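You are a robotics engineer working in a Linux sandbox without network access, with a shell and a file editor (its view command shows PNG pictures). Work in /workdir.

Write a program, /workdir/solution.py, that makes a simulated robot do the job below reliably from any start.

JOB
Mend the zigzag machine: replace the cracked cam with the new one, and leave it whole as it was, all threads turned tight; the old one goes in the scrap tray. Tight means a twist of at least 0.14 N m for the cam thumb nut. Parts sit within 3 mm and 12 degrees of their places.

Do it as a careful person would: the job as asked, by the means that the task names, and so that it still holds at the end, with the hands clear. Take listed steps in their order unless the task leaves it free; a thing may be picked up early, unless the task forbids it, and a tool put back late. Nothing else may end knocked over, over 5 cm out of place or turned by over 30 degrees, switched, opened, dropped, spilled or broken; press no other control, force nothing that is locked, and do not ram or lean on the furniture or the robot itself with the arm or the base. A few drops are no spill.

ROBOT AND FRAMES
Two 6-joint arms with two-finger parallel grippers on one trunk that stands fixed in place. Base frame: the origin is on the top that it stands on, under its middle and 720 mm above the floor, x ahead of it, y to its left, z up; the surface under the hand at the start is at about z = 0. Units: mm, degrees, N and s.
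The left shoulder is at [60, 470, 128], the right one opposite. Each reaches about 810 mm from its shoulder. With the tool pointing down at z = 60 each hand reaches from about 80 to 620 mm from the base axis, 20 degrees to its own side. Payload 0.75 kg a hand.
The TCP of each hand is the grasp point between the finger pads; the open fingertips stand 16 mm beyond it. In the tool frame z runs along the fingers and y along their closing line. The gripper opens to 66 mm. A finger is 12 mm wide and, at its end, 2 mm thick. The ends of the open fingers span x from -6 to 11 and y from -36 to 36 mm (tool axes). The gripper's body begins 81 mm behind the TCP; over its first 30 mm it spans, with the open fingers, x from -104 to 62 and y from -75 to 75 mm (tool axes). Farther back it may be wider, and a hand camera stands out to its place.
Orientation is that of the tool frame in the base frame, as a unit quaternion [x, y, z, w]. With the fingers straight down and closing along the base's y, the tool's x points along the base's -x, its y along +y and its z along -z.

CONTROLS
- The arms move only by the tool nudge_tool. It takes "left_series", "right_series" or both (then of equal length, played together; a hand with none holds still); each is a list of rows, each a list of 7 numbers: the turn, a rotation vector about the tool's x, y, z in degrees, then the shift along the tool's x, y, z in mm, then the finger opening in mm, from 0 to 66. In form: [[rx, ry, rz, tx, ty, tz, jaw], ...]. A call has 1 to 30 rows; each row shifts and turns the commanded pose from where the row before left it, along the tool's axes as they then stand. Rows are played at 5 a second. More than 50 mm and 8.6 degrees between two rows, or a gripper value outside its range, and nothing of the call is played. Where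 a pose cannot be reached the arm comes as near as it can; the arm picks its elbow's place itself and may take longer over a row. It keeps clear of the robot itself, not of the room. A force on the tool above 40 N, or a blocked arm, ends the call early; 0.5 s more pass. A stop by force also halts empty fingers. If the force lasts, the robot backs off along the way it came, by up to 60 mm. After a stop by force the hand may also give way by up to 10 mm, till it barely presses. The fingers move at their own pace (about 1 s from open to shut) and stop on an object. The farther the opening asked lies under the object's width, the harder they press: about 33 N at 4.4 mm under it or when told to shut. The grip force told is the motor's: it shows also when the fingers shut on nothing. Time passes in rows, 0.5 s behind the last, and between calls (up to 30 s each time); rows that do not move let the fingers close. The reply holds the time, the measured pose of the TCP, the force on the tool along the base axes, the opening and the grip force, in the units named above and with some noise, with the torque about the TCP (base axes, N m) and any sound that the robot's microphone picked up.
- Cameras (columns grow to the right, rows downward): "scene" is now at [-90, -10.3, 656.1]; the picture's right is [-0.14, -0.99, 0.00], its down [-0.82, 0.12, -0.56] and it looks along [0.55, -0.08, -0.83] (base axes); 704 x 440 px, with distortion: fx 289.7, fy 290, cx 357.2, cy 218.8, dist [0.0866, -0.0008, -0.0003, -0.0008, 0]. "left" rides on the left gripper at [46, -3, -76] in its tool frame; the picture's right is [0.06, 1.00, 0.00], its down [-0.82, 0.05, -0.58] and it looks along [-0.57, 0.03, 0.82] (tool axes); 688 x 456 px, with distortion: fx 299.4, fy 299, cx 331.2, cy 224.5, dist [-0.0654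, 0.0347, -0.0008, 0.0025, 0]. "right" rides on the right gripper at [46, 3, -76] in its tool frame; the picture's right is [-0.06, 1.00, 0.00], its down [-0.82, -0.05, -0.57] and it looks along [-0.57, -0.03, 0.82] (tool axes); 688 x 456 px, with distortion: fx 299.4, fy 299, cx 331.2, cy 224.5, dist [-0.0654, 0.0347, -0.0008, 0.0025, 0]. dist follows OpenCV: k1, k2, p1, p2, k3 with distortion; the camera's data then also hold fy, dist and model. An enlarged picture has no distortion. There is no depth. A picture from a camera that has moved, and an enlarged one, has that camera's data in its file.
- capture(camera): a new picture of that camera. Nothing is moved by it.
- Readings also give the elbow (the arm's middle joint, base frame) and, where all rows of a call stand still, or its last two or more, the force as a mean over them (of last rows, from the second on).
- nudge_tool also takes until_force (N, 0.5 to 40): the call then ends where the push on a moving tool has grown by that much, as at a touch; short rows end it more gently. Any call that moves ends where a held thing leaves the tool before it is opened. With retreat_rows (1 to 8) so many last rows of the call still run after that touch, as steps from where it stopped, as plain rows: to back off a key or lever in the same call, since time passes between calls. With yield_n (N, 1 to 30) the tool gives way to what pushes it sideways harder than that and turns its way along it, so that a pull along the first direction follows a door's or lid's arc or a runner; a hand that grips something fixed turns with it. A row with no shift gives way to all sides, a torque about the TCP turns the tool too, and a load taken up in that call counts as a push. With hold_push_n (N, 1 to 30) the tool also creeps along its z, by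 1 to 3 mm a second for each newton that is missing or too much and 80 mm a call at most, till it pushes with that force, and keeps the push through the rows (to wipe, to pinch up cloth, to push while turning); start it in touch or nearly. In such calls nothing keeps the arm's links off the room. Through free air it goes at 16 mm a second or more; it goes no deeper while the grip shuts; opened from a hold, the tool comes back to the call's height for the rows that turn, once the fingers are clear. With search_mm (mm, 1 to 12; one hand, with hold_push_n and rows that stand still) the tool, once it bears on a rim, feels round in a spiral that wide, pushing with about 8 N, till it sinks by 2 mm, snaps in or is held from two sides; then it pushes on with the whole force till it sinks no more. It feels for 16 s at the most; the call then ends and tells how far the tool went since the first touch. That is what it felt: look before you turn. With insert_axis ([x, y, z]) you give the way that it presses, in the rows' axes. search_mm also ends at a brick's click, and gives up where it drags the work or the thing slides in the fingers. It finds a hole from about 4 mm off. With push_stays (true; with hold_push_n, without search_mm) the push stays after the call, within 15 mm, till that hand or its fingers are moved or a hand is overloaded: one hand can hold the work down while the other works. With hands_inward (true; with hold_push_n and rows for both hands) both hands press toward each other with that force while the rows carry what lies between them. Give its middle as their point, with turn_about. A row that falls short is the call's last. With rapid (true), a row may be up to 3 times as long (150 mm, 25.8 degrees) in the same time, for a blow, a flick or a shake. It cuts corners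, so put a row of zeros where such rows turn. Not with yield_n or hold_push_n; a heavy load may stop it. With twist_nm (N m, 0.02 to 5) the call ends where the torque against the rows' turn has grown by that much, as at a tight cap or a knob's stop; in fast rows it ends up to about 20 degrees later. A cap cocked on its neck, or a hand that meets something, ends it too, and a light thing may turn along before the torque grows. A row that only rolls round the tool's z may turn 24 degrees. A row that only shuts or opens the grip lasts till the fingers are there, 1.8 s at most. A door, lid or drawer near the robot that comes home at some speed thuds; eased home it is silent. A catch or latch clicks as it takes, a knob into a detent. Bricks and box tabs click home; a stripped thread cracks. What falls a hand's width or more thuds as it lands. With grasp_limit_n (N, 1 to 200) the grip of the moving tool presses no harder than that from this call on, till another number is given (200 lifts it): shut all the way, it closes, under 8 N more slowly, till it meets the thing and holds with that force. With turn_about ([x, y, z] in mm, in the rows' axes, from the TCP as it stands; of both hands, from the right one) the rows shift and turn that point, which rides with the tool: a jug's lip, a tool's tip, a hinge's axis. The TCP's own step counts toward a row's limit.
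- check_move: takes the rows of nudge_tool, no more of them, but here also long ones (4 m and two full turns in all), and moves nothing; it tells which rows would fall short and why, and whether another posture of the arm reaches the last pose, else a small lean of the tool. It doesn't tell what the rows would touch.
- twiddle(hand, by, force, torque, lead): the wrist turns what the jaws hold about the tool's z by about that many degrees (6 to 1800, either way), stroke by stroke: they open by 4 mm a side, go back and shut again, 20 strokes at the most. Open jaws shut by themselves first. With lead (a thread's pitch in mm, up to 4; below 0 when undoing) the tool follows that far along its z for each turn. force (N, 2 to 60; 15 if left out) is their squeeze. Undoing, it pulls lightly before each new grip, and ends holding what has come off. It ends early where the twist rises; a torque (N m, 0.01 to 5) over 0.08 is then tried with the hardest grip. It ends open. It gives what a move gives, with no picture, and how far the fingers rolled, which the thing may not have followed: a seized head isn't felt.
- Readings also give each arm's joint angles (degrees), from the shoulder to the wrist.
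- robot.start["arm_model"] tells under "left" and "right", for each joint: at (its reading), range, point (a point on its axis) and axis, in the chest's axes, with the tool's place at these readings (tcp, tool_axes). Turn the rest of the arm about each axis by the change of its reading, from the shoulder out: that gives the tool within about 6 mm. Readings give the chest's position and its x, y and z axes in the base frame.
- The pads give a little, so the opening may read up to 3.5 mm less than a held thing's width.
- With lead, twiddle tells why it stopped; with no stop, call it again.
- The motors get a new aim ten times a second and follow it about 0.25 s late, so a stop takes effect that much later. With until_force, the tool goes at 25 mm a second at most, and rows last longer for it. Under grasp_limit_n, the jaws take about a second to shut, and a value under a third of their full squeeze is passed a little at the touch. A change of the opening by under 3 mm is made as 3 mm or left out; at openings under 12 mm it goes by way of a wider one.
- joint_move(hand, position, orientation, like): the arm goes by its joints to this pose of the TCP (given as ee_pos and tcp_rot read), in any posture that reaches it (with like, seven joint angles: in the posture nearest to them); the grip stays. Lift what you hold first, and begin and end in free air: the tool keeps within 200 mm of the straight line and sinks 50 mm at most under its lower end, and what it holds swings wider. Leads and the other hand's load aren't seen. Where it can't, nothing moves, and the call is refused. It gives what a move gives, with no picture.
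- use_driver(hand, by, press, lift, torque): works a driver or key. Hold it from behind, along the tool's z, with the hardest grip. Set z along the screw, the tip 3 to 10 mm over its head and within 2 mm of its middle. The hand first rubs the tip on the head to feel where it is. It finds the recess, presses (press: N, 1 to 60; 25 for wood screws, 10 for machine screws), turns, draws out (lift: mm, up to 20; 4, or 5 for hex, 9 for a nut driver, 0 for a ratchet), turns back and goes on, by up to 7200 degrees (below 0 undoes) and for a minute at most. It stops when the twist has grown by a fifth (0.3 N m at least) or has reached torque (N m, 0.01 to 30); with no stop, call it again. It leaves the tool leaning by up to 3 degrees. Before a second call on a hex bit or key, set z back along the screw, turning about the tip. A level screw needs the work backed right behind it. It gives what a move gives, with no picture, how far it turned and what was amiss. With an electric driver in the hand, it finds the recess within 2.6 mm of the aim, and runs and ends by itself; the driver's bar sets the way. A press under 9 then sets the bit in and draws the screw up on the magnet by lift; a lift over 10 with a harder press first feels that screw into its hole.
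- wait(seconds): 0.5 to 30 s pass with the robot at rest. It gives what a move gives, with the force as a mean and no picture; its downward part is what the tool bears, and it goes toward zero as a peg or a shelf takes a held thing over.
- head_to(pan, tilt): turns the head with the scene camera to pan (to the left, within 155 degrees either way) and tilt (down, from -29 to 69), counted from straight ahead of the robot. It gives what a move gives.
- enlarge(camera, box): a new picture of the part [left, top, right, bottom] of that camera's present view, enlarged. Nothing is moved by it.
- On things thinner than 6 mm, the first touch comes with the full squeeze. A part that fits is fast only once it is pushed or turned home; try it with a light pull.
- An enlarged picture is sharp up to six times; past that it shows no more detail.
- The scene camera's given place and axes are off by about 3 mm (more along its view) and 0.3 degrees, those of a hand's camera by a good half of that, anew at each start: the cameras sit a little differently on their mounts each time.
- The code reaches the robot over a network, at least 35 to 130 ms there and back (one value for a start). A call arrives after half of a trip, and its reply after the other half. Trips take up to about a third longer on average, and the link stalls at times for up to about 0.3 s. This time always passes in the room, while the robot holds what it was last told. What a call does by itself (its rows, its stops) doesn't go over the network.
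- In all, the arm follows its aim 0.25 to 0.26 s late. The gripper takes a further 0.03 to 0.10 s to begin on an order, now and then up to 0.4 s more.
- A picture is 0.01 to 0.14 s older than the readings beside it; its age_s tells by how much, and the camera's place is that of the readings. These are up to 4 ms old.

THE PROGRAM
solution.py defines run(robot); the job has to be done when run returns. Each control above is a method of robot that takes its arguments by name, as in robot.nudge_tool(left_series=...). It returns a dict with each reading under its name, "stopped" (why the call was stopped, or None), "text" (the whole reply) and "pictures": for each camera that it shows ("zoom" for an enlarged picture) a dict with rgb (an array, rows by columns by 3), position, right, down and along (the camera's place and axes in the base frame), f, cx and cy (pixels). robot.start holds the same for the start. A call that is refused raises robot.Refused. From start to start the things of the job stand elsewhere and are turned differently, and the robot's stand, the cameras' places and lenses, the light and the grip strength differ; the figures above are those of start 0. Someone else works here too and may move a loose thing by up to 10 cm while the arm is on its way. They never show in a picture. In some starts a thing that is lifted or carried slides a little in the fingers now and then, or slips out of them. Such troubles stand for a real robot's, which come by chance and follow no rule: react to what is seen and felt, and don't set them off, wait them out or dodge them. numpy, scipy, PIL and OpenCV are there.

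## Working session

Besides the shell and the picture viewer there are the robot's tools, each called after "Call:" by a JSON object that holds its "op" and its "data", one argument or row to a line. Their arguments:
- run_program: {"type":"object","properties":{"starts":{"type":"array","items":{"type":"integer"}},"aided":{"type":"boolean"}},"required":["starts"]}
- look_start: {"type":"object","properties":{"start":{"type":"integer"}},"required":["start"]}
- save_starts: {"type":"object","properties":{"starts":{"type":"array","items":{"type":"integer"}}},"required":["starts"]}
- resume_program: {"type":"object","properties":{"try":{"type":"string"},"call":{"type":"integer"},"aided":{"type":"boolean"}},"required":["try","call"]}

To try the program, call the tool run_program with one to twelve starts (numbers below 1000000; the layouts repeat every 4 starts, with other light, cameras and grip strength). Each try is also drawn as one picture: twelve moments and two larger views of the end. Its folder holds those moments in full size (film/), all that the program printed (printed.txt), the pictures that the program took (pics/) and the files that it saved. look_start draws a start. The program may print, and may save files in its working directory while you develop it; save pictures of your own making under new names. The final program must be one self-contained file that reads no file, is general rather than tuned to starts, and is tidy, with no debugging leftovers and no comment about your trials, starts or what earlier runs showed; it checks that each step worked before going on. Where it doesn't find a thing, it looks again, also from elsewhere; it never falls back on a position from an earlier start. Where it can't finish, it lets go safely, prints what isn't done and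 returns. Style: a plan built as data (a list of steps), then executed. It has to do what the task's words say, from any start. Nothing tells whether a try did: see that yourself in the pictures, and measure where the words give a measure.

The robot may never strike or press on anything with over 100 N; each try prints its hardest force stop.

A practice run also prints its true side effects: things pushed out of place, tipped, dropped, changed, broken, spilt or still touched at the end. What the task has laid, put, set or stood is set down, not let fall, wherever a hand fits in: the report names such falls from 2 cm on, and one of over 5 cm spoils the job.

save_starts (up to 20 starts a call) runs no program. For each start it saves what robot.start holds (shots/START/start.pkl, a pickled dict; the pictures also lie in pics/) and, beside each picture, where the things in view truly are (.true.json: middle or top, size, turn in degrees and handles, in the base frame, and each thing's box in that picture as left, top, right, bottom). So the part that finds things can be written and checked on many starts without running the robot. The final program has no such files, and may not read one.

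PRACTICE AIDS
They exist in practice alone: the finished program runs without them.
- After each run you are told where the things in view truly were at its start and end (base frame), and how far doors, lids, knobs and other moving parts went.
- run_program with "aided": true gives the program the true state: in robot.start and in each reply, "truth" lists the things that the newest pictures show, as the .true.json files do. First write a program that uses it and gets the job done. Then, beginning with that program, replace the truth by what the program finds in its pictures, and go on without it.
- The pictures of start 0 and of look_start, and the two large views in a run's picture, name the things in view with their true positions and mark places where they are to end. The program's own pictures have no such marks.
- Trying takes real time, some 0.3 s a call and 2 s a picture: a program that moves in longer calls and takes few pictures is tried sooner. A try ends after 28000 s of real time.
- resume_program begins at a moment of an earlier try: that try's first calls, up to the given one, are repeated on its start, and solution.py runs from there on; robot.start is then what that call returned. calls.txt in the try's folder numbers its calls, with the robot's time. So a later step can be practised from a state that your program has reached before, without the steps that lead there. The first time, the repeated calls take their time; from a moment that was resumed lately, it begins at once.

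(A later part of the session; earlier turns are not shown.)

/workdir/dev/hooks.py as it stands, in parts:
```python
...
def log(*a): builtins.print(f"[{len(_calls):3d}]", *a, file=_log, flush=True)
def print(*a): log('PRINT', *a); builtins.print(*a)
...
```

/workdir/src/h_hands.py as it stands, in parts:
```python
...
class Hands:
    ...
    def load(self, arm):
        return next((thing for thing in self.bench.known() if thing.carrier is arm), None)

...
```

```bash
cd /workdir; for s in 5 6 7 8 9 10; do echo "== $s"; grep -E "PRESS|WIGGLE|PRINT|BAD|STOPPED|NOTE|choose" runs/023_start$s/log.txt | cut -c1-170; done
```

```text
== 5
[ 19] choose cover ('left', 'az', -90, 'lean', 10, array([476., 480.,   0., 120.,   0.])) cpu 0.0
[ 33] PRESS cover to 0.0 depth 5 -> 0.4 TRUE [471.0, 474.0, 40.0] yaw 120.0 tilt 0 z [0.0, 80.0]
[ 45] choose nut ('left', 'az', -75, 'lean', 0, array([284., 368.,   0.,  20.,   0.])) cpu 0.4
[119] PRESS nut to 0.0 depth 5 -> 0.3 TRUE [283.0, 369.0, 6.0] yaw 245.0 tilt 0 z [0.0, 12.0]
[132] choose scallop cam ('left', 'az', -90, 'lean', 12, array([316., 544.,   0., 100.,   0.])) cpu 0.6
[150] PRESS scallop cam to 0.0 depth 5 -> 0.5 TRUE [318.0, 543.0, 8.0] yaw 100.0 tilt 0 z [0.0, 16.0]
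[164] choose cracked cam ('right', 'az', 75, 'lean', 12, array([ 150.44, -263.56,    4.01,  -19.69,    0.04])) cpu 1.1
[184] PRESS cracked cam to 4.0 depth 5 -> 0.3 TRUE [150.0, -256.0, 12.0] yaw -20.0 tilt 0 z [4.0, 20.0]
[200] choose new cam ('left', 'az', -20, 'lean', 12, array([197.74,   3.08, 242.89,   0.15,   0.06])) cpu 0.3
[228] PRESS new cam to 242.9 depth 8 -> -10.7 TRUE [194.0, 4.0, 239.0] yaw 0.0 tilt 1 z [231.0, 247.0]
[233] PRESS new cam to 231.4 depth 8 -> -9.7 TRUE [195.0, 5.0, 228.0] yaw 0.0 tilt 0 z [220.0, 237.0]
[234] PRESS new cam to 200.9 depth 5 -> 1.3 TRUE [195.0, 5.0, 209.0] yaw 0.0 tilt 1 z [201.0, 217.0]
[248] choose scallop cam ('left', 'az', 10, 'lean', 12, array([197.71,   3.06, 242.85,   0.17,   0.07])) cpu 0.1
[275] PRESS scallop cam to 242.9 depth 8 -> -10.2 TRUE [195.0, 4.0, 240.0] yaw 0.0 tilt 0 z [231.0, 248.0]
[281] PRESS scallop cam to 231.4 depth 8 -> 1.3 TRUE [195.0, 4.0, 240.0] yaw 0.0 tilt 1 z [232.0, 249.0]
[282] WIGGLE scallop cam to 231.4 depth 7 -> -9.4 TRUE [195.0, 5.0, 229.0] yaw 0.0 tilt 0 z [221.0, 237.0]
[283] PRESS scallop cam to 216.9 depth 5 -> 0.9 TRUE [195.0, 5.0, 225.0] yaw 0.0 tilt 1 z [217.0, 233.0]
[296] choose nut ('left', 'az', -55, 'lean', 0, array([197.58,   3.12, 238.82,   0.19,   0.08])) cpu 0.6
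[330] PRESS nut to 242.8 depth 8 -> -3.6 TRUE [195.0, 5.0, 245.0] yaw 226.0 tilt 0 z [239.0, 251.0]
[331] PRESS nut to 238.8 depth 5 -> 0.4 TRUE [195.0, 5.0, 245.0] yaw 226.0 tilt 0 z [239.0, 251.0]
[384] STOPPED nudge_tool stopped in row 16 (left hand): the held thing left the tool; the commanded pose is now the measured one
[384] NOTE nudge_tool {'twist_nm': 0.08} | stopped in row 16 (left hand): the held thing left the tool; the commanded pose is now the measured one
[384] PRINT screw the thumb nut on tight: the fingers slid off the nut
[393] choose nut ('left', 'az', -75, 'lean', 0, array([284., 368.,   0.,  20.,   0.])) cpu 0.4
[413] STOPPED nudge_tool stopped in row 3 (left hand): the torque grew by the amount asked; the commanded pose is now the measured one
[413] NOTE nudge_tool {'twist_nm': 0.08} | stopped in row 3 (left hand): the torque grew by the amount asked; the commanded pose is now the measured one
[438] PRINT the nut holds a twist of 0.24 N m
[447] choose cover ('left', 'az', 30, 'lean', 10, array([197.41,  55.73, 196.83,   0.2 ,   0.09])) cpu 0.0
[480] PRESS cover to 196.8 depth 8 -> -6.7 TRUE [195.0, 57.0, 230.0] yaw 0.0 tilt 0 z [190.0, 270.0]
[481] PRESS cover to 189.8 depth 5 -> 0.1 TRUE [195.0, 57.0, 230.0] yaw 0.0 tilt 0 z [190.0, 270.0]
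[491] PRINT Done: the new cam is in, the machine is whole and the cracked cam lies in the tray.
== 6
[ 19] choose cover ('left', 'az', -90, 'lean', 10, array([444., 480.,   0., 120.,   0.])) cpu 0.0
[ 34] PRESS cover to 0.0 depth 5 -> -1.3 TRUE [449.0, 472.0, 40.0] yaw 120.0 tilt 0 z [0.0, 80.0]
[ 46] choose nut ('left', 'az', -75, 'lean', 0, array([268., 368.,   0.,  40.,   0.])) cpu 0.4
[125] PRESS nut to 0.0 depth 5 -> -0.8 TRUE [274.0, 363.0, 6.0] yaw 176.0 tilt 0 z [0.0, 12.0]
[138] choose scallop cam ('left', 'az', -90, 'lean', 12, array([284., 544.,   0., 100.,   0.])) cpu 0.6
[155] PRESS scallop cam to 0.0 depth 5 -> -1.0 TRUE [292.0, 541.0, 8.0] yaw 100.0 tilt 0 z [0.0, 16.0]
[169] choose cracked cam ('right', 'az', 75, 'lean', 12, array([ 149.76, -258.71,    4.06,  -19.38,    0.13])) cpu 1.0
[188] PRESS cracked cam to 4.1 depth 5 -> -0.2 TRUE [150.0, -259.0, 12.0] yaw -21.0 tilt 0 z [4.0, 20.0]
[204] choose new cam ('left', 'az', -35, 'lean', 12, array([194.75,   6.83, 242.75,   0.24,   0.11])) cpu 0.3
[234] PRESS new cam to 242.7 depth 8 -> -9.2 TRUE [195.0, 3.0, 240.0] yaw 0.0 tilt 0 z [232.0, 248.0]
[240] PRESS new cam to 231.2 depth 8 -> 2.1 TRUE [196.0, 3.0, 240.0] yaw 0.0 tilt 1 z [232.0, 249.0]
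[241] WIGGLE new cam to 231.2 depth 7 -> -8.2 TRUE [195.0, 5.0, 230.0] yaw 0.0 tilt 0 z [222.0, 238.0]
[242] PRESS new cam to 200.7 depth 5 -> 1.7 TRUE [195.0, 5.0, 209.0] yaw -1.0 tilt 0 z [201.0, 217.0]
[256] choose scallop cam ('left', 'az', 11, 'lean', 12, array([194.62,   6.81, 242.71,   0.27,   0.11])) cpu 0.1
[288] PRESS scallop cam to 242.7 depth 8 -> -9.9 TRUE [195.0, 4.0, 240.0] yaw 0.0 tilt 0 z [232.0, 248.0]
[294] PRESS scallop cam to 231.2 depth 8 -> -6.1 TRUE [195.0, 5.0, 232.0] yaw 0.0 tilt 0 z [224.0, 241.0]
[295] PRESS scallop cam to 216.7 depth 5 -> 0.9 TRUE [195.0, 5.0, 225.0] yaw 0.0 tilt 0 z [217.0, 233.0]
[308] choose nut ('left', 'az', -125, 'lean', 0, array([194.56,   6.81, 238.69,  90.29,   0.12])) cpu 0.4
[340] PRESS nut to 242.7 depth 8 -> -3.6 TRUE [195.0, 5.0, 245.0] yaw 228.0 tilt 0 z [239.0, 251.0]
[341] PRESS nut to 238.7 depth 5 -> 0.3 TRUE [195.0, 5.0, 245.0] yaw 228.0 tilt 0 z [239.0, 251.0]
[393] STOPPED nudge_tool stopped in row 16 (left hand): the held thing left the tool; the commanded pose is now the measured one
[393] NOTE nudge_tool {'twist_nm': 0.08} | stopped in row 16 (left hand): the held thing left the tool; the commanded pose is now the measured one
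[393] PRINT screw the thumb nut on tight: the fingers slid off the nut
[402] choose nut ('left', 'az', -90, 'lean', 0, array([268., 368.,   0., 160.,   0.])) cpu 0.3
[417] STOPPED nudge_tool stopped in row 3 (left hand): the torque grew by the amount asked; the commanded pose is now the measured one
[417] NOTE nudge_tool {'twist_nm': 0.08} | stopped in row 3 (left hand): the torque grew by the amount asked; the commanded pose is now the measured one
[447] STOPPED nudge_tool stopped in row 3 (left hand): the torque grew by the amount asked; the commanded pose is now the measured one
[447] NOTE nudge_tool {'twist_nm': 0.08} | stopped in row 3 (left hand): the torque grew by the amount asked; the commanded pose is now the measured one
[478] STOPPED nudge_tool stopped in row 3 (left hand): the torque grew by the amount asked; the commanded pose is now the measured one
[478] NOTE nudge_tool {'twist_nm': 0.08} | stopped in row 3 (left hand): the torque grew by the amount asked; the commanded pose is now the measured one
[504] PRINT the nut holds a twist of 0.17 N m
[513] choose cover ('left', 'az', 30, 'lean', 10, array([194.25,  59.31, 196.75,   0.3 ,   0.14])) cpu 0.0
[535] PRESS cover to 196.8 depth 8 -> -6.6 TRUE [196.0, 57.0, 230.0] yaw 0.0 tilt 0 z [190.0, 270.0]
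[536] PRESS cover to 189.8 depth 5 -> 0.2 TRUE [196.0, 57.0, 230.0] yaw 0.0 tilt 0 z [190.0, 270.0]
[546] PRINT Done: the new cam is in, the machine is whole and the cracked cam lies in the tray.
== 7
[ 19] choose cover ('left', 'az', -90, 'lean', 10, array([460., 480.,   0., 120.,   0.])) cpu 0.0
[ 31] STOPPED nudge_tool stopped in row 8 (left hand): the held thing left the tool; the commanded pose is now the measured one
[ 31] NOTE nudge_tool {} | stopped in row 8 (left hand): the held thing left the tool; the commanded pose is now the measured one
[ 31] PRINT take the cover off: the left arm was stopped: stopped in row 8 (left hand): the held thing left the tool; the commanded pose is now the measured one
[ 34]   see#12 machine by scene: BAD sup 0.00 n 0 sh [0. 0. 0.] step [ 0.  0. -0.  0.  0.  0.] m2 0.0  
[ 38] choose cover ('left', 'az', -90, 'lean', 10, array([460., 480.,   0., 120.,   0.])) cpu 0.0
[ 53] PRESS cover to 0.0 depth 5 -> -2.5 TRUE [469.0, 479.0, 40.0] yaw 120.0 tilt 0 z [0.0, 81.0]
[ 54] PRESS cover to 0.0 depth 10 -> -3.1 TRUE [470.0, 479.0, 40.0] yaw 120.0 tilt 0 z [0.0, 80.0]
[ 66] choose nut ('left', 'az', -60, 'lean', 0, array([268., 384.,   0.,  40.,   0.])) cpu 0.3
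[151] PRESS nut to 0.0 depth 5 -> -2.6 TRUE [276.0, 382.0, 7.0] yaw 191.0 tilt 1 z [0.0, 13.0]
[152] PRESS nut to 0.0 depth 10 -> -3.9 TRUE [276.0, 382.0, 6.0] yaw 191.0 tilt 0 z [0.0, 12.0]
[165] choose scallop cam ('left', 'az', -75, 'lean', 12, array([300., 544.,   0.,  80.,   0.])) cpu 0.7
[183] PRESS scallop cam to 0.0 depth 5 -> -2.0 TRUE [311.0, 543.0, 9.0] yaw 80.0 tilt 2 z [0.0, 17.0]
[184] PRESS scallop cam to 0.0 depth 10 -> -2.5 TRUE [313.0, 545.0, 8.0] yaw 81.0 tilt 1 z [0.0, 17.0]
[198] choose cracked cam ('right', 'az', 75, 'lean', 12, array([ 143.19, -259.93,    4.06,  -19.89,    0.05])) cpu 1.0
[219] PRESS cracked cam to 4.1 depth 5 -> 0.1 TRUE [149.0, -254.0, 12.0] yaw -20.0 tilt 0 z [4.0, 20.0]
[235] choose new cam ('left', 'az', -35, 'lean', 12, array([191.48,   5.8 , 242.74,  -0.07,   0.08])) cpu 0.3
[269] PRESS new cam to 242.7 depth 8 -> -9.5 TRUE [196.0, 4.0, 240.0] yaw 0.0 tilt 0 z [232.0, 248.0]
[274] PRESS new cam to 231.2 depth 8 -> 1.6 TRUE [195.0, 3.0, 240.0] yaw 0.0 tilt 1 z [231.0, 249.0]
[275] WIGGLE new cam to 231.2 depth 7 -> -9.1 TRUE [195.0, 5.0, 229.0] yaw 0.0 tilt 0 z [221.0, 237.0]
[276] PRESS new cam to 200.7 depth 5 -> 1.3 TRUE [195.0, 5.0, 209.0] yaw 0.0 tilt 0 z [201.0, 217.0]
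[290] choose scallop cam ('left', 'az', 21, 'lean', 24, array([191.42,   5.72, 242.69,  -0.04,   0.09])) cpu 0.1
[314] PRESS scallop cam to 242.7 depth 8 -> -10.4 TRUE [194.0, 4.0, 239.0] yaw -1.0 tilt 0 z [231.0, 247.0]
[320] PRESS scallop cam to 231.2 depth 8 -> 1.6 TRUE [195.0, 3.0, 240.0] yaw -1.0 tilt 1 z [232.0, 249.0]
[321] WIGGLE scallop cam to 231.2 depth 7 -> -8.3 TRUE [195.0, 5.0, 230.0] yaw -1.0 tilt 1 z [222.0, 238.0]
[322] PRESS scallop cam to 216.7 depth 5 -> 1.0 TRUE [195.0, 5.0, 225.0] yaw -1.0 tilt 0 z [217.0, 233.0]
[335] choose nut ('left', 'az', -65, 'lean', 0, array([191.48,   5.65, 238.66,  29.96,   0.09])) cpu 0.7
[374] PRESS nut to 242.7 depth 8 -> -4.2 TRUE [195.0, 5.0, 245.0] yaw 183.0 tilt 0 z [239.0, 251.0]
[375] PRESS nut to 238.7 depth 5 -> -0.2 TRUE [195.0, 5.0, 245.0] yaw 183.0 tilt 0 z [239.0, 251.0]
[439] STOPPED nudge_tool stopped in row 20 (left hand): the torque grew by the amount asked; the commanded pose is now the measured one
[439] NOTE nudge_tool {'twist_nm': 0.08} | stopped in row 20 (left hand): the torque grew by the amount asked; the commanded pose is now the measured one
[477] STOPPED nudge_tool stopped in row 3 (left hand): the torque grew by the amount asked; the commanded pose is now the measured one
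[477] NOTE nudge_tool {'twist_nm': 0.08} | stopped in row 3 (left hand): the torque grew by the amount asked; the commanded pose is now the measured one
[509] STOPPED nudge_tool stopped in row 3 (left hand): the torque grew by the amount asked; the commanded pose is now the measured one
[509] NOTE nudge_tool {'twist_nm': 0.08} | stopped in row 3 (left hand): the torque grew by the amount asked; the commanded pose is now the measured one
[537] PRINT the nut holds a twist of 0.16 N m
[546] choose cover ('left', 'az', 30, 'lean', 10, array([191.51,  58.16, 196.71,  -0.04,   0.1 ])) cpu 0.0
[583] PRESS cover to 196.7 depth 8 -> -6.6 TRUE [195.0, 58.0, 230.0] yaw 0.0 tilt 0 z [190.0, 271.0]
[584] PRESS cover to 189.7 depth 5 -> 0.2 TRUE [195.0, 58.0, 230.0] yaw 0.0 tilt 0 z [190.0, 270.0]
[594] PRINT Done: the new cam is in, the machine is whole and the cracked cam lies in the tray.
== 8
[ 19] choose cover ('left', 'az', -90, 'lean', 10, array([460., 480.,   0., 120.,   0.])) cpu 0.0
[ 34] PRESS cover to 0.0 depth 5 -> 4.7 TRUE [464.0, 479.0, 40.0] yaw 120.0 tilt 0 z [0.0, 80.0]
[ 46] choose nut ('left', 'az', -75, 'lean', 0, array([268., 368.,   0.,  40.,   0.])) cpu 0.1
[124] PRESS nut to 0.0 depth 5 -> 0.6 TRUE [267.0, 368.0, 6.0] yaw 265.0 tilt 0 z [0.0, 12.0]
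[137] choose scallop cam ('left', 'az', -75, 'lean', 12, array([300., 544.,   0.,  80.,   0.])) cpu 0.7
[156] PRESS scallop cam to 0.0 depth 5 -> 2.3 TRUE [301.0, 545.0, 8.0] yaw 80.0 tilt 0 z [0.0, 16.0]
[170] choose cracked cam ('right', 'az', 75, 'lean', 12, array([ 148.8 , -262.36,    4.02,  -19.76,    0.05])) cpu 1.0
[189] PRESS cracked cam to 4.0 depth 5 -> 0.2 TRUE [146.0, -258.0, 12.0] yaw -21.0 tilt 0 z [4.0, 20.0]
[205] choose new cam ('left', 'az', -20, 'lean', 12, array([197.77,   4.35, 242.87,   0.18,   0.08])) cpu 0.3
[240] PRESS new cam to 242.9 depth 8 -> -9.1 TRUE [195.0, 4.0, 241.0] yaw 0.0 tilt 0 z [233.0, 249.0]
[244] PRESS new cam to 231.4 depth 8 -> -8.5 TRUE [195.0, 5.0, 230.0] yaw 0.0 tilt 1 z [221.0, 238.0]
[245] PRESS new cam to 200.9 depth 5 -> 1.6 TRUE [195.0, 5.0, 209.0] yaw 0.0 tilt 1 z [201.0, 218.0]
[259] choose scallop cam ('left', 'az', 5, 'lean', 12, array([197.94,   4.15, 242.85,   0.16,   0.09])) cpu 0.1
[286] PRESS scallop cam to 242.8 depth 8 -> -10.3 TRUE [194.0, 3.0, 240.0] yaw 0.0 tilt 0 z [232.0, 248.0]
[291] PRESS scallop cam to 231.3 depth 8 -> -11.6 TRUE [195.0, 5.0, 227.0] yaw 0.0 tilt 1 z [219.0, 236.0]
[292] PRESS scallop cam to 216.8 depth 5 -> 0.8 TRUE [195.0, 5.0, 225.0] yaw 0.0 tilt 1 z [217.0, 234.0]
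[305] choose nut ('left', 'az', -35, 'lean', 0, array([197.86,   4.15, 238.8 ,   0.19,   0.1 ])) cpu 0.6
[338] PRESS nut to 242.8 depth 8 -> -3.6 TRUE [195.0, 5.0, 245.0] yaw 226.0 tilt 0 z [239.0, 251.0]
[339] PRESS nut to 238.8 depth 5 -> 0.5 TRUE [195.0, 5.0, 245.0] yaw 226.0 tilt 0 z [239.0, 251.0]
[399] STOPPED nudge_tool stopped in row 7 (left hand): the held thing left the tool; the commanded pose is now the measured one
[399] NOTE nudge_tool {'twist_nm': 0.08} | stopped in row 7 (left hand): the held thing left the tool; the commanded pose is now the measured one
[399] PRINT screw the thumb nut on tight: the fingers slid off the nut
[408] choose nut ('left', 'az', -75, 'lean', 0, array([268., 368.,   0.,  40.,   0.])) cpu 0.1
[427] STOPPED nudge_tool stopped in row 3 (left hand): the torque grew by the amount asked; the commanded pose is now the measured one
[427] NOTE nudge_tool {'twist_nm': 0.08} | stopped in row 3 (left hand): the torque grew by the amount asked; the commanded pose is now the measured one
[456] PRINT the nut holds a twist of 0.21 N m
[465] choose cover ('left', 'az', 30, 'lean', 10, array([197.72,  56.79, 196.85,   0.19,   0.11])) cpu 0.0
[502] PRESS cover to 196.8 depth 8 -> -6.6 TRUE [196.0, 57.0, 230.0] yaw 0.0 tilt 0 z [190.0, 270.0]
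[503] PRESS cover to 189.8 depth 5 -> 0.4 TRUE [196.0, 57.0, 230.0] yaw 0.0 tilt 0 z [190.0, 270.0]
[513] PRINT Done: the new cam is in, the machine is whole and the cracked cam lies in the tray.
== 9
[ 19] choose cover ('left', 'az', -90, 'lean', 10, array([428., 480.,   0., 120.,   0.])) cpu 0.0
[ 33] PRESS cover to 0.0 depth 5 -> 1.2 TRUE [428.0, 476.0, 40.0] yaw 121.0 tilt 0 z [0.0, 80.0]
[ 45] choose nut ('left', 'az', -75, 'lean', 0, array([252., 368.,   0.,  40.,   0.])) cpu 0.4
[122] PRESS nut to 0.0 depth 5 -> 0.2 TRUE [251.0, 368.0, 6.0] yaw 267.0 tilt 0 z [0.0, 12.0]
[135] choose scallop cam ('left', 'az', -75, 'lean', 0, array([428., 352.,   0.,  40.,   0.])) cpu 1.0
[155] PRESS scallop cam to 0.0 depth 5 -> 1.2 TRUE [429.0, 349.0, 8.0] yaw 40.0 tilt 0 z [0.0, 16.0]
[169] choose cracked cam ('right', 'az', 75, 'lean', 12, array([ 146.96, -261.25,    4.08,  -19.89,    0.08])) cpu 1.0
[190] PRESS cracked cam to 4.1 depth 5 -> 0.3 TRUE [148.0, -256.0, 12.0] yaw -20.0 tilt 0 z [4.0, 20.0]
[206] choose new cam ('left', 'az', -20, 'lean', 12, array([196.61,   5.05, 242.84,  -0.02,   0.11])) cpu 0.3
[242] PRESS new cam to 242.8 depth 8 -> -9.9 TRUE [196.0, 3.0, 240.0] yaw 0.0 tilt 1 z [232.0, 248.0]
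[249] PRESS new cam to 231.3 depth 8 -> 1.5 TRUE [196.0, 3.0, 240.0] yaw 0.0 tilt 1 z [232.0, 249.0]
[250] WIGGLE new cam to 231.3 depth 7 -> -6.7 TRUE [195.0, 5.0, 232.0] yaw 0.0 tilt 1 z [223.0, 241.0]
[251] PRESS new cam to 200.8 depth 5 -> 1.0 TRUE [195.0, 5.0, 209.0] yaw 0.0 tilt 1 z [201.0, 218.0]
[265] choose scallop cam ('left', 'az', -50, 'lean', 0, array([196.43,   4.93, 242.8 ,   0.03,   0.13])) cpu 0.2
[295] PRESS scallop cam to 242.8 depth 8 -> -10.5 TRUE [194.0, 4.0, 239.0] yaw 0.0 tilt 1 z [231.0, 247.0]
[301] PRESS scallop cam to 231.3 depth 8 -> -10.5 TRUE [195.0, 5.0, 228.0] yaw 0.0 tilt 1 z [219.0, 236.0]
[302] PRESS scallop cam to 216.8 depth 5 -> 1.7 TRUE [195.0, 5.0, 225.0] yaw 0.0 tilt 1 z [217.0, 233.0]
[315] choose nut ('left', 'az', -140, 'lean', 0, array([196.38,   4.94, 238.76, 105.03,   0.14])) cpu 0.4
[345] PRESS nut to 242.7 depth 8 -> -3.5 TRUE [195.0, 5.0, 245.0] yaw -27.0 tilt 0 z [239.0, 251.0]
[346] PRESS nut to 238.8 depth 5 -> 0.5 TRUE [195.0, 5.0, 245.0] yaw -27.0 tilt 0 z [239.0, 251.0]
[392] STOPPED nudge_tool stopped in row 14 (left hand): the torque grew by the amount asked; the commanded pose is now the measured one
[392] NOTE nudge_tool {'twist_nm': 0.08} | stopped in row 14 (left hand): the torque grew by the amount asked; the commanded pose is now the measured one
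[418] PRINT the nut holds a twist of 0.18 N m
[427] choose cover ('left', 'az', 31, 'lean', 10, array([196.24,  57.57, 196.79,   0.04,   0.15])) cpu 0.0
[462] PRESS cover to 196.8 depth 8 -> -6.1 TRUE [196.0, 57.0, 230.0] yaw 0.0 tilt 0 z [190.0, 270.0]
[463] PRESS cover to 189.8 depth 5 -> 0.8 TRUE [196.0, 57.0, 230.0] yaw 0.0 tilt 0 z [190.0, 270.0]
[473] PRINT Done: the new cam is in, the machine is whole and the cracked cam lies in the tray.
== 10
[ 19] choose cover ('left', 'az', -90, 'lean', 10, array([444., 480.,   0., 120.,   0.])) cpu 0.0
[ 34] PRESS cover to 0.0 depth 5 -> -1.9 TRUE [449.0, 473.0, 40.0] yaw 120.0 tilt 0 z [0.0, 80.0]
[ 46] choose nut ('left', 'az', -60, 'lean', 0, array([268., 368.,   0.,  40.,   0.])) cpu 0.4
[131] PRESS nut to 0.0 depth 5 -> -1.8 TRUE [273.0, 366.0, 6.0] yaw 192.0 tilt 0 z [0.0, 12.0]
[144] choose scallop cam ('left', 'az', -90, 'lean', 12, array([284., 544.,   0., 100.,   0.])) cpu 0.6
[161] PRESS scallop cam to 0.0 depth 5 -> -1.2 TRUE [294.0, 542.0, 8.0] yaw 100.0 tilt 0 z [0.0, 16.0]
[175] choose cracked cam ('right', 'az', 75, 'lean', 12, array([ 148.03, -259.36,    4.  ,  -19.46,    0.06])) cpu 1.0
[196] PRESS cracked cam to 4.0 depth 5 -> -0.1 TRUE [150.0, -259.0, 12.0] yaw -21.0 tilt 0 z [4.0, 20.0]
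[212] choose new cam ('left', 'az', -35, 'lean', 12, array([193.64,   6.51, 242.82,   0.2 ,   0.1 ])) cpu 0.2
[247] PRESS new cam to 242.8 depth 8 -> -9.5 TRUE [195.0, 3.0, 240.0] yaw 0.0 tilt 1 z [232.0, 248.0]
[254] PRESS new cam to 231.3 depth 8 -> 2.0 TRUE [195.0, 3.0, 240.0] yaw 0.0 tilt 1 z [232.0, 249.0]
[255] WIGGLE new cam to 231.3 depth 7 -> -8.2 TRUE [195.0, 5.0, 230.0] yaw 0.0 tilt 2 z [221.0, 239.0]
[256] PRESS new cam to 200.8 depth 5 -> 1.3 TRUE [195.0, 5.0, 209.0] yaw -1.0 tilt 0 z [201.0, 217.0]
[270] choose scallop cam ('left', 'az', 10, 'lean', 12, array([193.52,   6.48, 242.78,   0.24,   0.11])) cpu 0.1
[295] PRESS scallop cam to 242.8 depth 8 -> -10.5 TRUE [194.0, 4.0, 240.0] yaw 0.0 tilt 0 z [232.0, 248.0]
[300] PRESS scallop cam to 231.3 depth 8 -> -10.4 TRUE [195.0, 5.0, 228.0] yaw 0.0 tilt 0 z [220.0, 236.0]
[301] PRESS scallop cam to 216.8 depth 5 -> 0.9 TRUE [195.0, 5.0, 225.0] yaw 0.0 tilt 1 z [217.0, 233.0]
[314] choose nut ('left', 'az', -95, 'lean', 0, array([193.48,   6.47, 238.76,  60.25,   0.12])) cpu 0.4
[346] PRESS nut to 242.8 depth 8 -> -3.9 TRUE [195.0, 5.0, 245.0] yaw 212.0 tilt 0 z [239.0, 251.0]
[347] PRESS nut to 238.8 depth 5 -> 0.0 TRUE [195.0, 5.0, 245.0] yaw 212.0 tilt 0 z [239.0, 251.0]
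[400] STOPPED nudge_tool stopped in row 7 (left hand): the held thing left the tool; the commanded pose is now the measured one
[400] NOTE nudge_tool {'twist_nm': 0.08} | stopped in row 7 (left hand): the held thing left the tool; the commanded pose is now the measured one
[400] PRINT screw the thumb nut on tight: the fingers slid off the nut
[409] choose nut ('left', 'az', -75, 'lean', 0, array([252., 368.,   0.,  80.,   0.])) cpu 0.4
[425] STOPPED nudge_tool stopped in row 6 (left hand): the torque grew by the amount asked; the commanded pose is now the measured one
[425] NOTE nudge_tool {'twist_nm': 0.08} | stopped in row 6 (left hand): the torque grew by the amount asked; the commanded pose is now the measured one
[450] PRINT the nut holds a twist of 0.25 N m
[459] choose cover ('left', 'az', 30, 'lean', 10, array([193.22,  59.01, 196.8 ,   0.26,   0.13])) cpu 0.0
[490] PRESS cover to 196.8 depth 8 -> -6.7 TRUE [196.0, 57.0, 230.0] yaw 0.0 tilt 0 z [190.0, 271.0]
[491] PRESS cover to 189.8 depth 5 -> -0.2 TRUE [196.0, 57.0, 230.0] yaw 0.0 tilt 0 z [190.0, 270.0]
[501] PRINT Done: the new cam is in, the machine is whole and the cracked cam lies in the tray.
```

```bash
cd /workdir; for s in 5 6 8 10; do echo "== $s"; grep -B9 "slid off" runs/023_start$s/log.txt | cut -c1-230; done
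```

```text
== 5
[378]   l set_jaw t=539 tips [199.3   4.7 239.7] [34] {} -> 33.8 T [0.06, 0.09, 0.04] q [  74   30   42   -1  108 -136] F [3.3, -14.5, 5.6] jaw 33.8/0.0
[379]   l roll t=542 tips [198.8   5.4 241.1] [-271.] {} -> None T [0.1, 0.0, -0.1] q [ 74  30  41  -1 108 135] F [3.6, -13.1, 5.6] jaw 33.8/0.1
[380]   l trim t=544 tips [199.    5.3 239. ] miss [-0.  -0.8  1.6] [0.4 0.2 0.1] q [ 74  30  42  -1 108 135] F [0.5, -3.7, 2.6] jaw 33.8/0.0
[381]   l set_jaw t=545 tips [198.9   5.9 238.9] [0] {} -> 20.9 T [-0.05, -0.07, 0.1] q [ 74  30  42  -1 108 135] F [-0.5, -1.7, 3.1] jaw 20.9/33.1
[382]   l roll t=546 tips [200.6   4.2 238.6] [38.] {'twist_nm': 0.12} -> None T [0.19, -0.03, 0.16] q [ 74  30  42  -1 108  97] F [2.4, -8.8, 6.3] jaw 20.9/32.2
[383]   l roll t=552 tips [197.4  -0.2 238.3] [110] {'pace': 5, 'twist_nm': 0.08} -> None T [-0.38, -0.15, 0.24] q [ 75  30  42  -1 107 -13] F [0.2, -6.9, 0.9] jaw 20.9/33.4
[384] STOPPED nudge_tool stopped in row 16 (left hand): the held thing left the tool; the commanded pose is now the measured one
[384] NOTE nudge_tool {'twist_nm': 0.08} | stopped in row 16 (left hand): the held thing left the tool; the commanded pose is now the measured one
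[384]   l roll t=556 tips [210.9   9.2 237.8] [110] {'pace': 5, 'twist_nm': 0.08} -> stopped in row 16 (left hand): the held thing left the tool; the commanded pose is now the measured one T [-0.09, -0.12, -0.07] q [ 73  30  42  -
[384] PRINT screw the thumb nut on tight: the fingers slid off the nut
== 6
[387]   l roll t=547 tips [196.1   8.8 239.8] [-270.] {} -> None T [0.01, -0.06, -0.12] q [ 74  28  45   0 105 134] F [3.4, -9.9, 2.4] jaw 33.5/0.1
[388]   l trim t=548 tips [195.9   9.9 234.1] miss [-0.3  0.4 -3.3] [ 0.5 -0.  -0. ] q [ 74  28  46   0 105 134] F [2.3, -8.9, 6.3] jaw 33.5/0.1
[389]   l trim t=549 tips [195.7   9.1 236.8] miss [-0.5 -0.4 -0.6] [ 0.1  0.1 -0. ] q [ 74  28  45   1 105 134] F [-1.2, 3.6, -6.3] jaw 33.5/0.0
[390]   l set_jaw t=551 tips [196.4   9.1 236.8] [0] {} -> 20.5 T [-0.11, -0.19, 0.07] q [ 74  28  45   0 105 134] F [-2.9, 6.3, -4.5] jaw 20.5/32.9
[391]   l roll t=552 tips [197.4   5.6 237. ] [77.] {'twist_nm': 0.12} -> None T [0.24, -0.03, 0.16] q [ 74  28  45   0 104  58] F [2.5, -9.8, 0.2] jaw 20.5/33.2
[392]   l roll t=560 tips [195.4   7.9 236.8] [110] {'pace': 5, 'twist_nm': 0.08} -> None T [-0.15, -0.04, 0.38] q [ 74  28  45   1 105 -52] F [-1.7, 1.5, -1.9] jaw 20.6/32.9
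[393] STOPPED nudge_tool stopped in row 16 (left hand): the held thing left the tool; the commanded pose is now the measured one
[393] NOTE nudge_tool {'twist_nm': 0.08} | stopped in row 16 (left hand): the held thing left the tool; the commanded pose is now the measured one
[393]   l roll t=564 tips [210.    5.2 240.1] [83.] {'pace': 5, 'twist_nm': 0.08} -> stopped in row 16 (left hand): the held thing left the tool; the commanded pose is now the measured one T [0.04, -0.13, -0.08] q [  73   28   44 
[393] PRINT screw the thumb nut on tight: the fingers slid off the nut
== 8
[393]   l roll t=565 tips [199.6   6.  233.5] [-271.] {} -> None T [0.1, -0.03, -0.04] q [ 76  32  40  -6 110 134] F [1.8, -10.0, 4.6] jaw 33.7/0.0
[394]   l trim t=566 tips [199.3   7.3 235.4] miss [ 0.   0.2 -1.9] [ 1.1  0.1 -0. ] q [ 76  32  40  -6 110 134] F [-0.6, 0.2, -4.6] jaw 33.7/0.1
[395]   l set_jaw t=567 tips [199.7   7.2 235.7] [0] {} -> 20.7 T [0.05, -0.26, 0.14] q [ 76  32  40  -6 110 134] F [-0.9, 0.6, -1.4] jaw 20.7/33.0
[396]   l roll t=568 tips [199.8   7.2 235.6] [2.] {'twist_nm': 0.12} -> None T [0.22, -0.07, 0.18] q [ 76  32  40  -6 110 132] F [3.0, -14.6, 3.3] jaw 20.7/32.5
[397]   l roll t=575 tips [199.7   1.3 235.7] [110] {'pace': 5, 'twist_nm': 0.08} -> None T [0.14, -0.22, 0.18] q [ 76  32  39  -6 109  22] F [2.6, -15.4, -0.1] jaw 20.7/33.2
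[398]   l roll t=583 tips [204.    6.2 235.9] [110] {'pace': 5, 'twist_nm': 0.08} -> None T [0.05, -0.33, 0.28] q [ 75  32  39  -6 110 -88] F [-1.1, 5.1, -6.4] jaw 18.9/33.1
[399] STOPPED nudge_tool stopped in row 7 (left hand): the held thing left the tool; the commanded pose is now the measured one
[399] NOTE nudge_tool {'twist_nm': 0.08} | stopped in row 7 (left hand): the held thing left the tool; the commanded pose is now the measured one
[399]   l roll t=585 tips [212.7   4.3 238.8] [47.] {'pace': 5, 'twist_nm': 0.08} -> stopped in row 7 (left hand): the held thing left the tool; the commanded pose is now the measured one T [0.15, -0.04, -0.07] q [  75   32   38  
[399] PRINT screw the thumb nut on tight: the fingers slid off the nut
== 10
[394]   l roll t=584 tips [194.8   7.5 239.8] [-270.] {} -> None T [0.08, 0.09, -0.14] q [ 74  28  44   0 106 135] F [5.2, -18.4, 7.9] jaw 33.6/0.2
[395]   l trim t=585 tips [193.9  10.5 239. ] miss [-1.2  1.2  1.5] [ 0.7  0.1 -0.1] q [ 74  28  44   0 107 134] F [-1.2, 0.6, 0.4] jaw 33.6/0.1
[396]   l trim t=586 tips [195.5   8.7 238.9] miss [ 0.4 -0.5  1.4] [ 0.3 -0.2  0. ] q [ 74  28  44   0 106 134] F [0.5, -4.1, 4.5] jaw 33.6/0.1
[397]   l set_jaw t=588 tips [195.5   8.7 238.8] [0] {} -> 20.5 T [0.2, -0.03, 0.14] q [ 74  28  44   0 106 134] F [-0.6, -5.4, 6.6] jaw 20.5/32.8
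[398]   l roll t=589 tips [197.    4.2 238.6] [85.] {'twist_nm': 0.12} -> None T [0.19, 0.2, 0.11] q [ 74  28  44   0 105  50] F [3.1, -13.9, 6.9] jaw 20.6/32.7
[399]   l roll t=597 tips [196.6   9.  238.3] [110] {'pace': 5, 'twist_nm': 0.08} -> None T [0.09, -0.06, 0.34] q [ 74  28  44   0 106 -60] F [-1.4, 0.3, 0.6] jaw 20.3/33.4
[400] STOPPED nudge_tool stopped in row 7 (left hand): the held thing left the tool; the commanded pose is now the measured one
[400] NOTE nudge_tool {'twist_nm': 0.08} | stopped in row 7 (left hand): the held thing left the tool; the commanded pose is now the measured one
[400]   l roll t=599 tips [207.5  12.4 238.9] [75.] {'pace': 5, 'twist_nm': 0.08} -> stopped in row 7 (left hand): the held thing left the tool; the commanded pose is now the measured one T [0.03, -0.06, -0.09] q [ 73  28  44  -1 
[400] PRINT screw the thumb nut on tight: the fingers slid off the nut
```

```bash
cd /workdir; cat > tw.py <<'E'
import pickle,sys,numpy as np
from scipy.spatial.transform import Rotation as R
for run in sys.argv[1:]:
    C=pickle.load(open(f'runs/{run}/calls.pkl','rb')); L=open(f'runs/{run}/log.txt').read().split('\n')
    a=[int(l[1:4]) for l in L if 'PRESS nut to 238' in l or 'PRESS nut to 239' in l][0]; b=[int(l[1:4]) for l in L if 'holds a twist' in l][-1]
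    print('==',run); out=[]; yaw=None
    for i in range(a,b+4):
        c,k,r=C[i]
        t=[t for t in r.get('truth',[]) if t['name']=='cam thumb nut' and 'centre' in t]
        if t: yaw=t[0]['yaw']+90; z=t[0]['foot_top_z'][0]
        if i==a: print('engaged',yaw)
        if c!='nudge_tool' or z>233.5: continue
        rows=np.array(k['left_series']); roll=rows[:,2].sum()
        tw=-np.dot(r['left_torque'],R.from_quat(r['left_tcp_rot']).as_matrix()[:,2])
        if abs(rows[:,[0,1,3,4,5]]).max()==0 and roll==2: out.append(f"{tw:.2f}"+(f"@{yaw:.0f}" if rows[0,6]==0 else ''))
        elif abs(rows[:,[0,1,3,4,5]]).max()==0: out.append(f"\n  [{i} roll {roll:.0f} jaw {rows[0,6]:.0f} tw {tw:.2f} q6 {r['left_joint angles'][6]} yaw {yaw:.0f} {'STOP' if r['stopped'] else ''}]")
    print(' '.join(out))
E
python3 tw.py 023_start{6,7,9,10}
```

```text
== 023_start6
engaged 228.0

  [383 roll 270 jaw 0 tw 0.13 q6 -134.8 yaw 26 ] 
  [385 roll 0 jaw 34 tw 0.08 q6 -135.1 yaw 26 ] 
  [386 roll -270 jaw 34 tw -0.12 q6 134.4 yaw 26 ] 
  [389 roll 0 jaw 0 tw 0.06 q6 134.4 yaw 26 ] 
  [390 roll 77 jaw 0 tw 0.16 q6 57.7 yaw -50 ] 
  [391 roll 110 jaw 0 tw 0.38 q6 -51.9 yaw 225 ] 
  [392 roll 83 jaw 0 tw -0.09 q6 -129.5 yaw 225 STOP] 
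  [412 roll 0 jaw 34 tw 0.07 q6 -12.8 yaw 225 ] 
  [413 roll -148 jaw 34 tw -0.18 q6 135.0 yaw 225 ] 
  [415 roll 0 jaw 0 tw 0.14 q6 134.9 yaw 225 ] 
  [416 roll 110 jaw 0 tw -0.23 q6 127.4 yaw 224 STOP] 
  [418 roll 0 jaw 34 tw -0.10 q6 127.7 yaw 224 ] 
  [419 roll 118 jaw 34 tw 0.13 q6 10.6 yaw 224 ] 0.13 0.15 0.18 0.08 0.14 0.19 0.13 0.16 
  [429 roll 0 jaw 34 tw 0.11 q6 -4.9 yaw 224 ] 
  [430 roll 0 jaw 34 tw 0.13 q6 -4.9 yaw 224 ] 
  [431 roll 0 jaw 0 tw 0.13 q6 -4.9 yaw 224 ] 0.44@224 0.40@224 0.40@224 0.36@224 0.34@224 0.27@224 0.30@224 0.25@224 0.27@224 0.22@224 
  [442 roll 0 jaw 34 tw 0.04 q6 -25.1 yaw 224 ] 
  [443 roll -160 jaw 34 tw -0.13 q6 134.4 yaw 224 ] 
  [445 roll 0 jaw 0 tw 0.09 q6 134.1 yaw 224 ] 
  [446 roll 110 jaw 0 tw -0.20 q6 129.7 yaw 224 STOP] 
  [448 roll 0 jaw 34 tw -0.08 q6 130.1 yaw 224 ] 
  [449 roll 120 jaw 34 tw 0.09 q6 10.7 yaw 224 ] 0.15 0.14 0.13 0.15 0.13 0.14 0.15 0.13 
  [459 roll 0 jaw 34 tw 0.15 q6 -5.0 yaw 224 ] 
  [460 roll -0 jaw 34 tw 0.16 q6 -5.0 yaw 224 ] 
  [462 roll 0 jaw 0 tw 0.11 q6 -5.2 yaw 224 ] 0.45@224 0.40@224 0.41@223 0.35@223 0.37@223 0.35@223 0.27@223 0.26@223 0.22@223 0.23@223 
  [473 roll 0 jaw 34 tw 0.16 q6 -24.8 yaw 223 ] 
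  [474 roll -160 jaw 34 tw -0.08 q6 134.2 yaw 223 ] 
  [476 roll 0 jaw 0 tw 0.05 q6 133.4 yaw 223 ] 
  [477 roll 110 jaw 0 tw -0.26 q6 130.6 yaw 223 STOP] 
  [479 roll 0 jaw 34 tw -0.01 q6 131.0 yaw 223 ] 
  [480 roll 121 jaw 34 tw 0.10 q6 10.7 yaw 223 ] 0.13 0.13 0.09 0.14 0.11 0.18 0.13 0.13 
  [490 roll 0 jaw 34 tw 0.08 q6 -5.1 yaw 223 ] 
  [491 roll 0 jaw 34 tw 0.11 q6 -5.1 yaw 223 ] 
  [493 roll 0 jaw 0 tw 0.06 q6 -5.1 yaw 223 ] 0.43@223 0.40@223 0.43@223 0.38@223 0.36@223 0.29@222 0.31@222 0.29@222 0.27@222 0.28@222 
  [504 roll 0 jaw 34 tw 0.13 q6 -24.9 yaw 222 ]
== 023_start7
engaged 183.0

  [429 roll 270 jaw 0 tw 0.16 q6 -134.7 yaw -19 ] 
  [431 roll 0 jaw 34 tw 0.16 q6 -134.9 yaw -19 ] 
  [432 roll -270 jaw 34 tw -0.08 q6 134.4 yaw -19 ] 
  [436 roll 0 jaw 0 tw 0.15 q6 134.2 yaw -19 ] 
  [437 roll 95 jaw 0 tw 0.15 q6 39.1 yaw 246 ] 
  [438 roll 110 jaw 0 tw -0.19 q6 -51.1 yaw 180 STOP] 
  [440 roll 0 jaw 34 tw -0.07 q6 -50.8 yaw 180 ] 
  [441 roll -61 jaw 34 tw -0.05 q6 9.9 yaw 180 ] 0.15 0.16 0.16 0.14 0.10 0.11 0.13 0.13 
  [452 roll 0 jaw 34 tw 0.13 q6 -5.5 yaw 180 ] 
  [453 roll 0 jaw 34 tw 0.09 q6 -5.7 yaw 180 ] 
  [457 roll 0 jaw 0 tw -0.05 q6 -5.7 yaw 180 ] 0.38@180 0.40@180 0.36@180 0.32@180 0.31@180 0.29@179 0.26@179 0.21@179 0.23@179 0.27@179 
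  [468 roll 0 jaw 34 tw 0.11 q6 -25.3 yaw 179 ] 
  [469 roll -160 jaw 34 tw -0.13 q6 134.4 yaw 179 ] 
  [475 roll 0 jaw 0 tw 0.04 q6 134.0 yaw 179 ] 
  [476 roll 110 jaw 0 tw -0.24 q6 132.1 yaw 179 STOP] 
  [478 roll 0 jaw 34 tw -0.09 q6 132.4 yaw 179 ] 
  [479 roll 122 jaw 34 tw 0.11 q6 10.7 yaw 179 ] 0.10 0.14 0.13 0.15 0.14 0.10 0.06 0.11 
  [491 roll 0 jaw 34 tw 0.15 q6 -5.1 yaw 179 ] 
  [492 roll -0 jaw 34 tw 0.11 q6 -5.1 yaw 179 ] 
  [493 roll 0 jaw 0 tw 0.06 q6 -5.1 yaw 179 ] 0.39@179 0.33@179 0.39@179 0.27@179 0.29@179 0.25@179 0.31@179 0.21@179 0.24@179 0.21@179 
  [504 roll 0 jaw 34 tw 0.12 q6 -24.9 yaw 179 ] 
  [505 roll -160 jaw 34 tw -0.07 q6 134.1 yaw 179 ] 
  [507 roll 0 jaw 0 tw 0.15 q6 133.3 yaw 179 ] 
  [508 roll 110 jaw 0 tw -0.24 q6 126.9 yaw 179 STOP] 
  [510 roll 0 jaw 34 tw -0.06 q6 127.2 yaw 179 ] 
  [511 roll 117 jaw 34 tw 0.13 q6 10.7 yaw 179 ] 0.10 0.14 0.16 0.12 0.13 0.13 0.12 0.12 
  [522 roll 0 jaw 34 tw 0.07 q6 -5.1 yaw 179 ] 
  [523 roll -0 jaw 34 tw 0.09 q6 -5.1 yaw 179 ] 
  [526 roll 0 jaw 0 tw 0.02 q6 -5.3 yaw 179 ] 0.43@179 0.42@178 0.37@178 0.40@178 0.40@178 0.32@178 0.33@178 0.25@178 0.25@178 0.21@178 
  [537 roll 0 jaw 34 tw 0.12 q6 -24.7 yaw 178 ]
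== 023_start9
engaged -27.0

  [385 roll 270 jaw 0 tw 0.14 q6 -134.7 yaw 123 ] 
  [387 roll 0 jaw 34 tw 0.02 q6 -134.8 yaw 123 ] 
  [388 roll -270 jaw 34 tw -0.05 q6 134.5 yaw 123 ] 
  [389 roll 0 jaw 0 tw -0.11 q6 134.6 yaw 123 ] 
  [390 roll 110 jaw 0 tw 0.08 q6 25.4 yaw 13 ] 
  [391 roll 110 jaw 0 tw -0.25 q6 -38.7 yaw -30 STOP] 
  [393 roll 0 jaw 34 tw -0.10 q6 -38.2 yaw -30 ] 
  [394 roll -48 jaw 34 tw -0.05 q6 9.9 yaw -30 ] 0.08 0.11 0.13 0.11 0.15 0.12 0.14 0.14 
  [404 roll 0 jaw 34 tw 0.13 q6 -5.4 yaw -30 ] 
  [405 roll 0 jaw 34 tw 0.08 q6 -5.4 yaw -30 ] 
  [407 roll 0 jaw 0 tw -0.04 q6 -5.0 yaw -30 ] 0.26@-30 0.26@-30 0.22@-30 0.25@-30 0.28@-30 0.28@-30 0.34@-30 0.28@-30 0.33@-31 0.32@-31 
  [418 roll 0 jaw 34 tw -0.01 q6 -24.9 yaw -31 ]
== 023_start10
engaged 212.0

  [390 roll 270 jaw 0 tw 0.13 q6 -135.0 yaw -1 ] 
  [392 roll 0 jaw 34 tw 0.07 q6 -135.2 yaw -1 ] 
  [393 roll -270 jaw 34 tw -0.14 q6 134.5 yaw -1 ] 
  [396 roll 0 jaw 0 tw 0.14 q6 134.5 yaw -1 ] 
  [397 roll 85 jaw 0 tw 0.12 q6 50.0 yaw -85 ] 
  [398 roll 110 jaw 0 tw 0.34 q6 -59.9 yaw 210 ] 
  [399 roll 75 jaw 0 tw -0.09 q6 -88.3 yaw 211 STOP] 
  [419 roll 0 jaw 34 tw 0.03 q6 2.5 yaw 211 ] 
  [420 roll -132 jaw 34 tw -0.15 q6 134.6 yaw 211 ] 
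  [423 roll 0 jaw 0 tw 0.15 q6 134.5 yaw 211 ] 
  [424 roll 110 jaw 0 tw -0.24 q6 112.7 yaw 209 STOP] 
  [426 roll 0 jaw 34 tw -0.09 q6 113.0 yaw 209 ] 
  [427 roll 103 jaw 34 tw 0.08 q6 10.4 yaw 209 ] 0.13 0.11 0.15 0.15 0.14 0.08 0.13 0.17 
  [437 roll 0 jaw 34 tw 0.17 q6 -4.5 yaw 209 ] 
  [438 roll 0 jaw 34 tw 0.12 q6 -4.5 yaw 209 ] 
  [439 roll 0 jaw 0 tw 0.08 q6 -4.9 yaw 209 ] 0.34@209 0.33@209 0.31@209 0.30@209 0.31@209 0.37@209 0.38@208 0.41@208 0.40@208 0.40@208 
  [450 roll 0 jaw 34 tw 0.16 q6 -25.0 yaw 208 ]
```

```bash
cd /workdir; awk '/^\[ 2[7-9]\]|^\[ 3[0-9]\]/' runs/023_start7/log.txt | cut -c1-230; python3 - <<'E'
import pickle
C=pickle.load(open('runs/023_start7/calls.pkl','rb'))
for i in range(28,34):
    c,k,r=C[i]; print(i,c,len(k.get('left_series',[])),r.get('clock'),[ (t['name'],t['centre'],t['yaw'],t['tilt']) for t in r.get('truth',[]) if t['name']=='top cover' and 'centre' in t], r.get('left_opening'))
E
```

```text
[ 27]   l glide t=32 tips [192.8  56.6 254.9] miss [ 0.2 -0.5 -0.5] [0.  0.3 0. ] q [ 71   9  70   1  90 -16] F [4.2, -11.4, 4.9] jaw 44.0/0.1
[ 28]   see#10 cover by left: ok  sup 0.91 n 54 sh [0.94 0.85] step [-0.2 -0.3  0.1  0.   0.  -0. ] m2 0.3 -> [192.8  60.4 189.8] yaw 0.1 tilt 0.1 TRUE [195.0, 57.0, 230.0] yaw 0.0 tilt 0 z [190.0, 270.0]
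[ 29]   l set_jaw t=34 tips [192.4  57.4 254.4] [0] {} -> 13.6 T [0.28, 0.29, -0.07] q [ 71   9  70   1  90 -16] F [3.8, -11.1, 5.8] jaw 13.6/33.1
[ 30]   see#11 cover by left: ok  sup 0.96 n 31 sh [1.   0.87] step [-0.1  0.2 -0.3 -0.1 -0.2 -0. ] m2 0.2 -> [192.9  60.7 189.8] yaw 0.0 tilt 0.3 TRUE [195.0, 58.0, 230.0] yaw 0.0 tilt 0 z [190.0, 270.0]
[ 31] STOPPED nudge_tool stopped in row 8 (left hand): the held thing left the tool; the commanded pose is now the measured one
[ 31] NOTE nudge_tool {} | stopped in row 8 (left hand): the held thing left the tool; the commanded pose is now the measured one
[ 31] PRINT take the cover off: the left arm was stopped: stopped in row 8 (left hand): the held thing left the tool; the commanded pose is now the measured one
[ 32]   l glide t=42 tips [295.8 468.3 308.9] miss [-3.9 -2.2  1.4] [ 0.1 -0.5 -0.1] q [  1 -20  90  -2 108   3] F [-4.9, -1.1, -6.3] jaw 0.0/26.2
[ 33] === STEP 1 take the cover off t 42.6 cpu 14
[ 34]   see#12 machine by scene: BAD sup 0.00 n 0 sh [0. 0. 0.] step [ 0.  0. -0.  0.  0.  0.] m2 0.0  
[ 35]   see#13 new cam by scene: ok  sup 0.89 n 55 sh [0.83 1.   1.  ] step [-0.1 -0.   0.2  0.  -0.  -0. ] m2 0.1 -> [162.5 321.9   0.2] yaw 25.0 tilt 0.1 TRUE [165.0, 320.0, 8.0] yaw 25.0 tilt 0 z [0.0, 16.0]
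[ 36]   see#14 tray by scene: ok  sup 0.98 n 43 sh [0.98] step [-0. -0. -0.  0. -0. -0.] m2 0.0 -> [ 143.1 -258.5    0. ] yaw 0.0 tilt 0.0 TRUE [145.0, -260.0, 13.0] yaw 0.0 tilt 0 z [0.0, 25.0]
[ 37]   see#15 cover by scene: ok  sup 0.99 n 113 sh [0.99 1.  ] step [ 0.1 -0.3 -0.1  0.  -0.1  0.1] m2 0.0 -> [192.9  60.  189.8] yaw 0.2 tilt 0.2 TRUE [195.0, 57.0, 230.0] yaw 0.0 tilt 0 z [190.0, 270.0]
[ 38] choose cover ('left', 'az', -90, 'lean', 10, array([460., 480.,   0., 120.,   0.])) cpu 0.0
[ 39]   l glide t=50 tips [194.3  59.7 317. ] miss [1.6 3.  2.2] [ 0.1 -0.2  0.2] q [ 71  13  52   1 104 -15] F [-2.2, 7.1, -4.7] jaw 44.4/0.0
28 nudge_tool 2 34.1 [('top cover', [195.0, 58.0, 230.0], -90.0, 0)] 13.6
29 enlarge 0 None [('top cover', [195.0, 58.0, 230.0], -90.0, 0)] None
30 nudge_tool 15 36.8 [('top cover', [195.0, 57.0, 230.0], -90.0, 0)] 0.0
31 nudge_tool 22 41.8 [('top cover', [195.0, 57.0, 230.0], -90.0, 0)] 0.0
32 joint_move 0 42.6 [('top cover', [195.0, 57.0, 230.0], -90.0, 0)] 0.0
33 enlarge 0 None [('top cover', [195.0, 57.0, 230.0], -90.0, 0)] None
```

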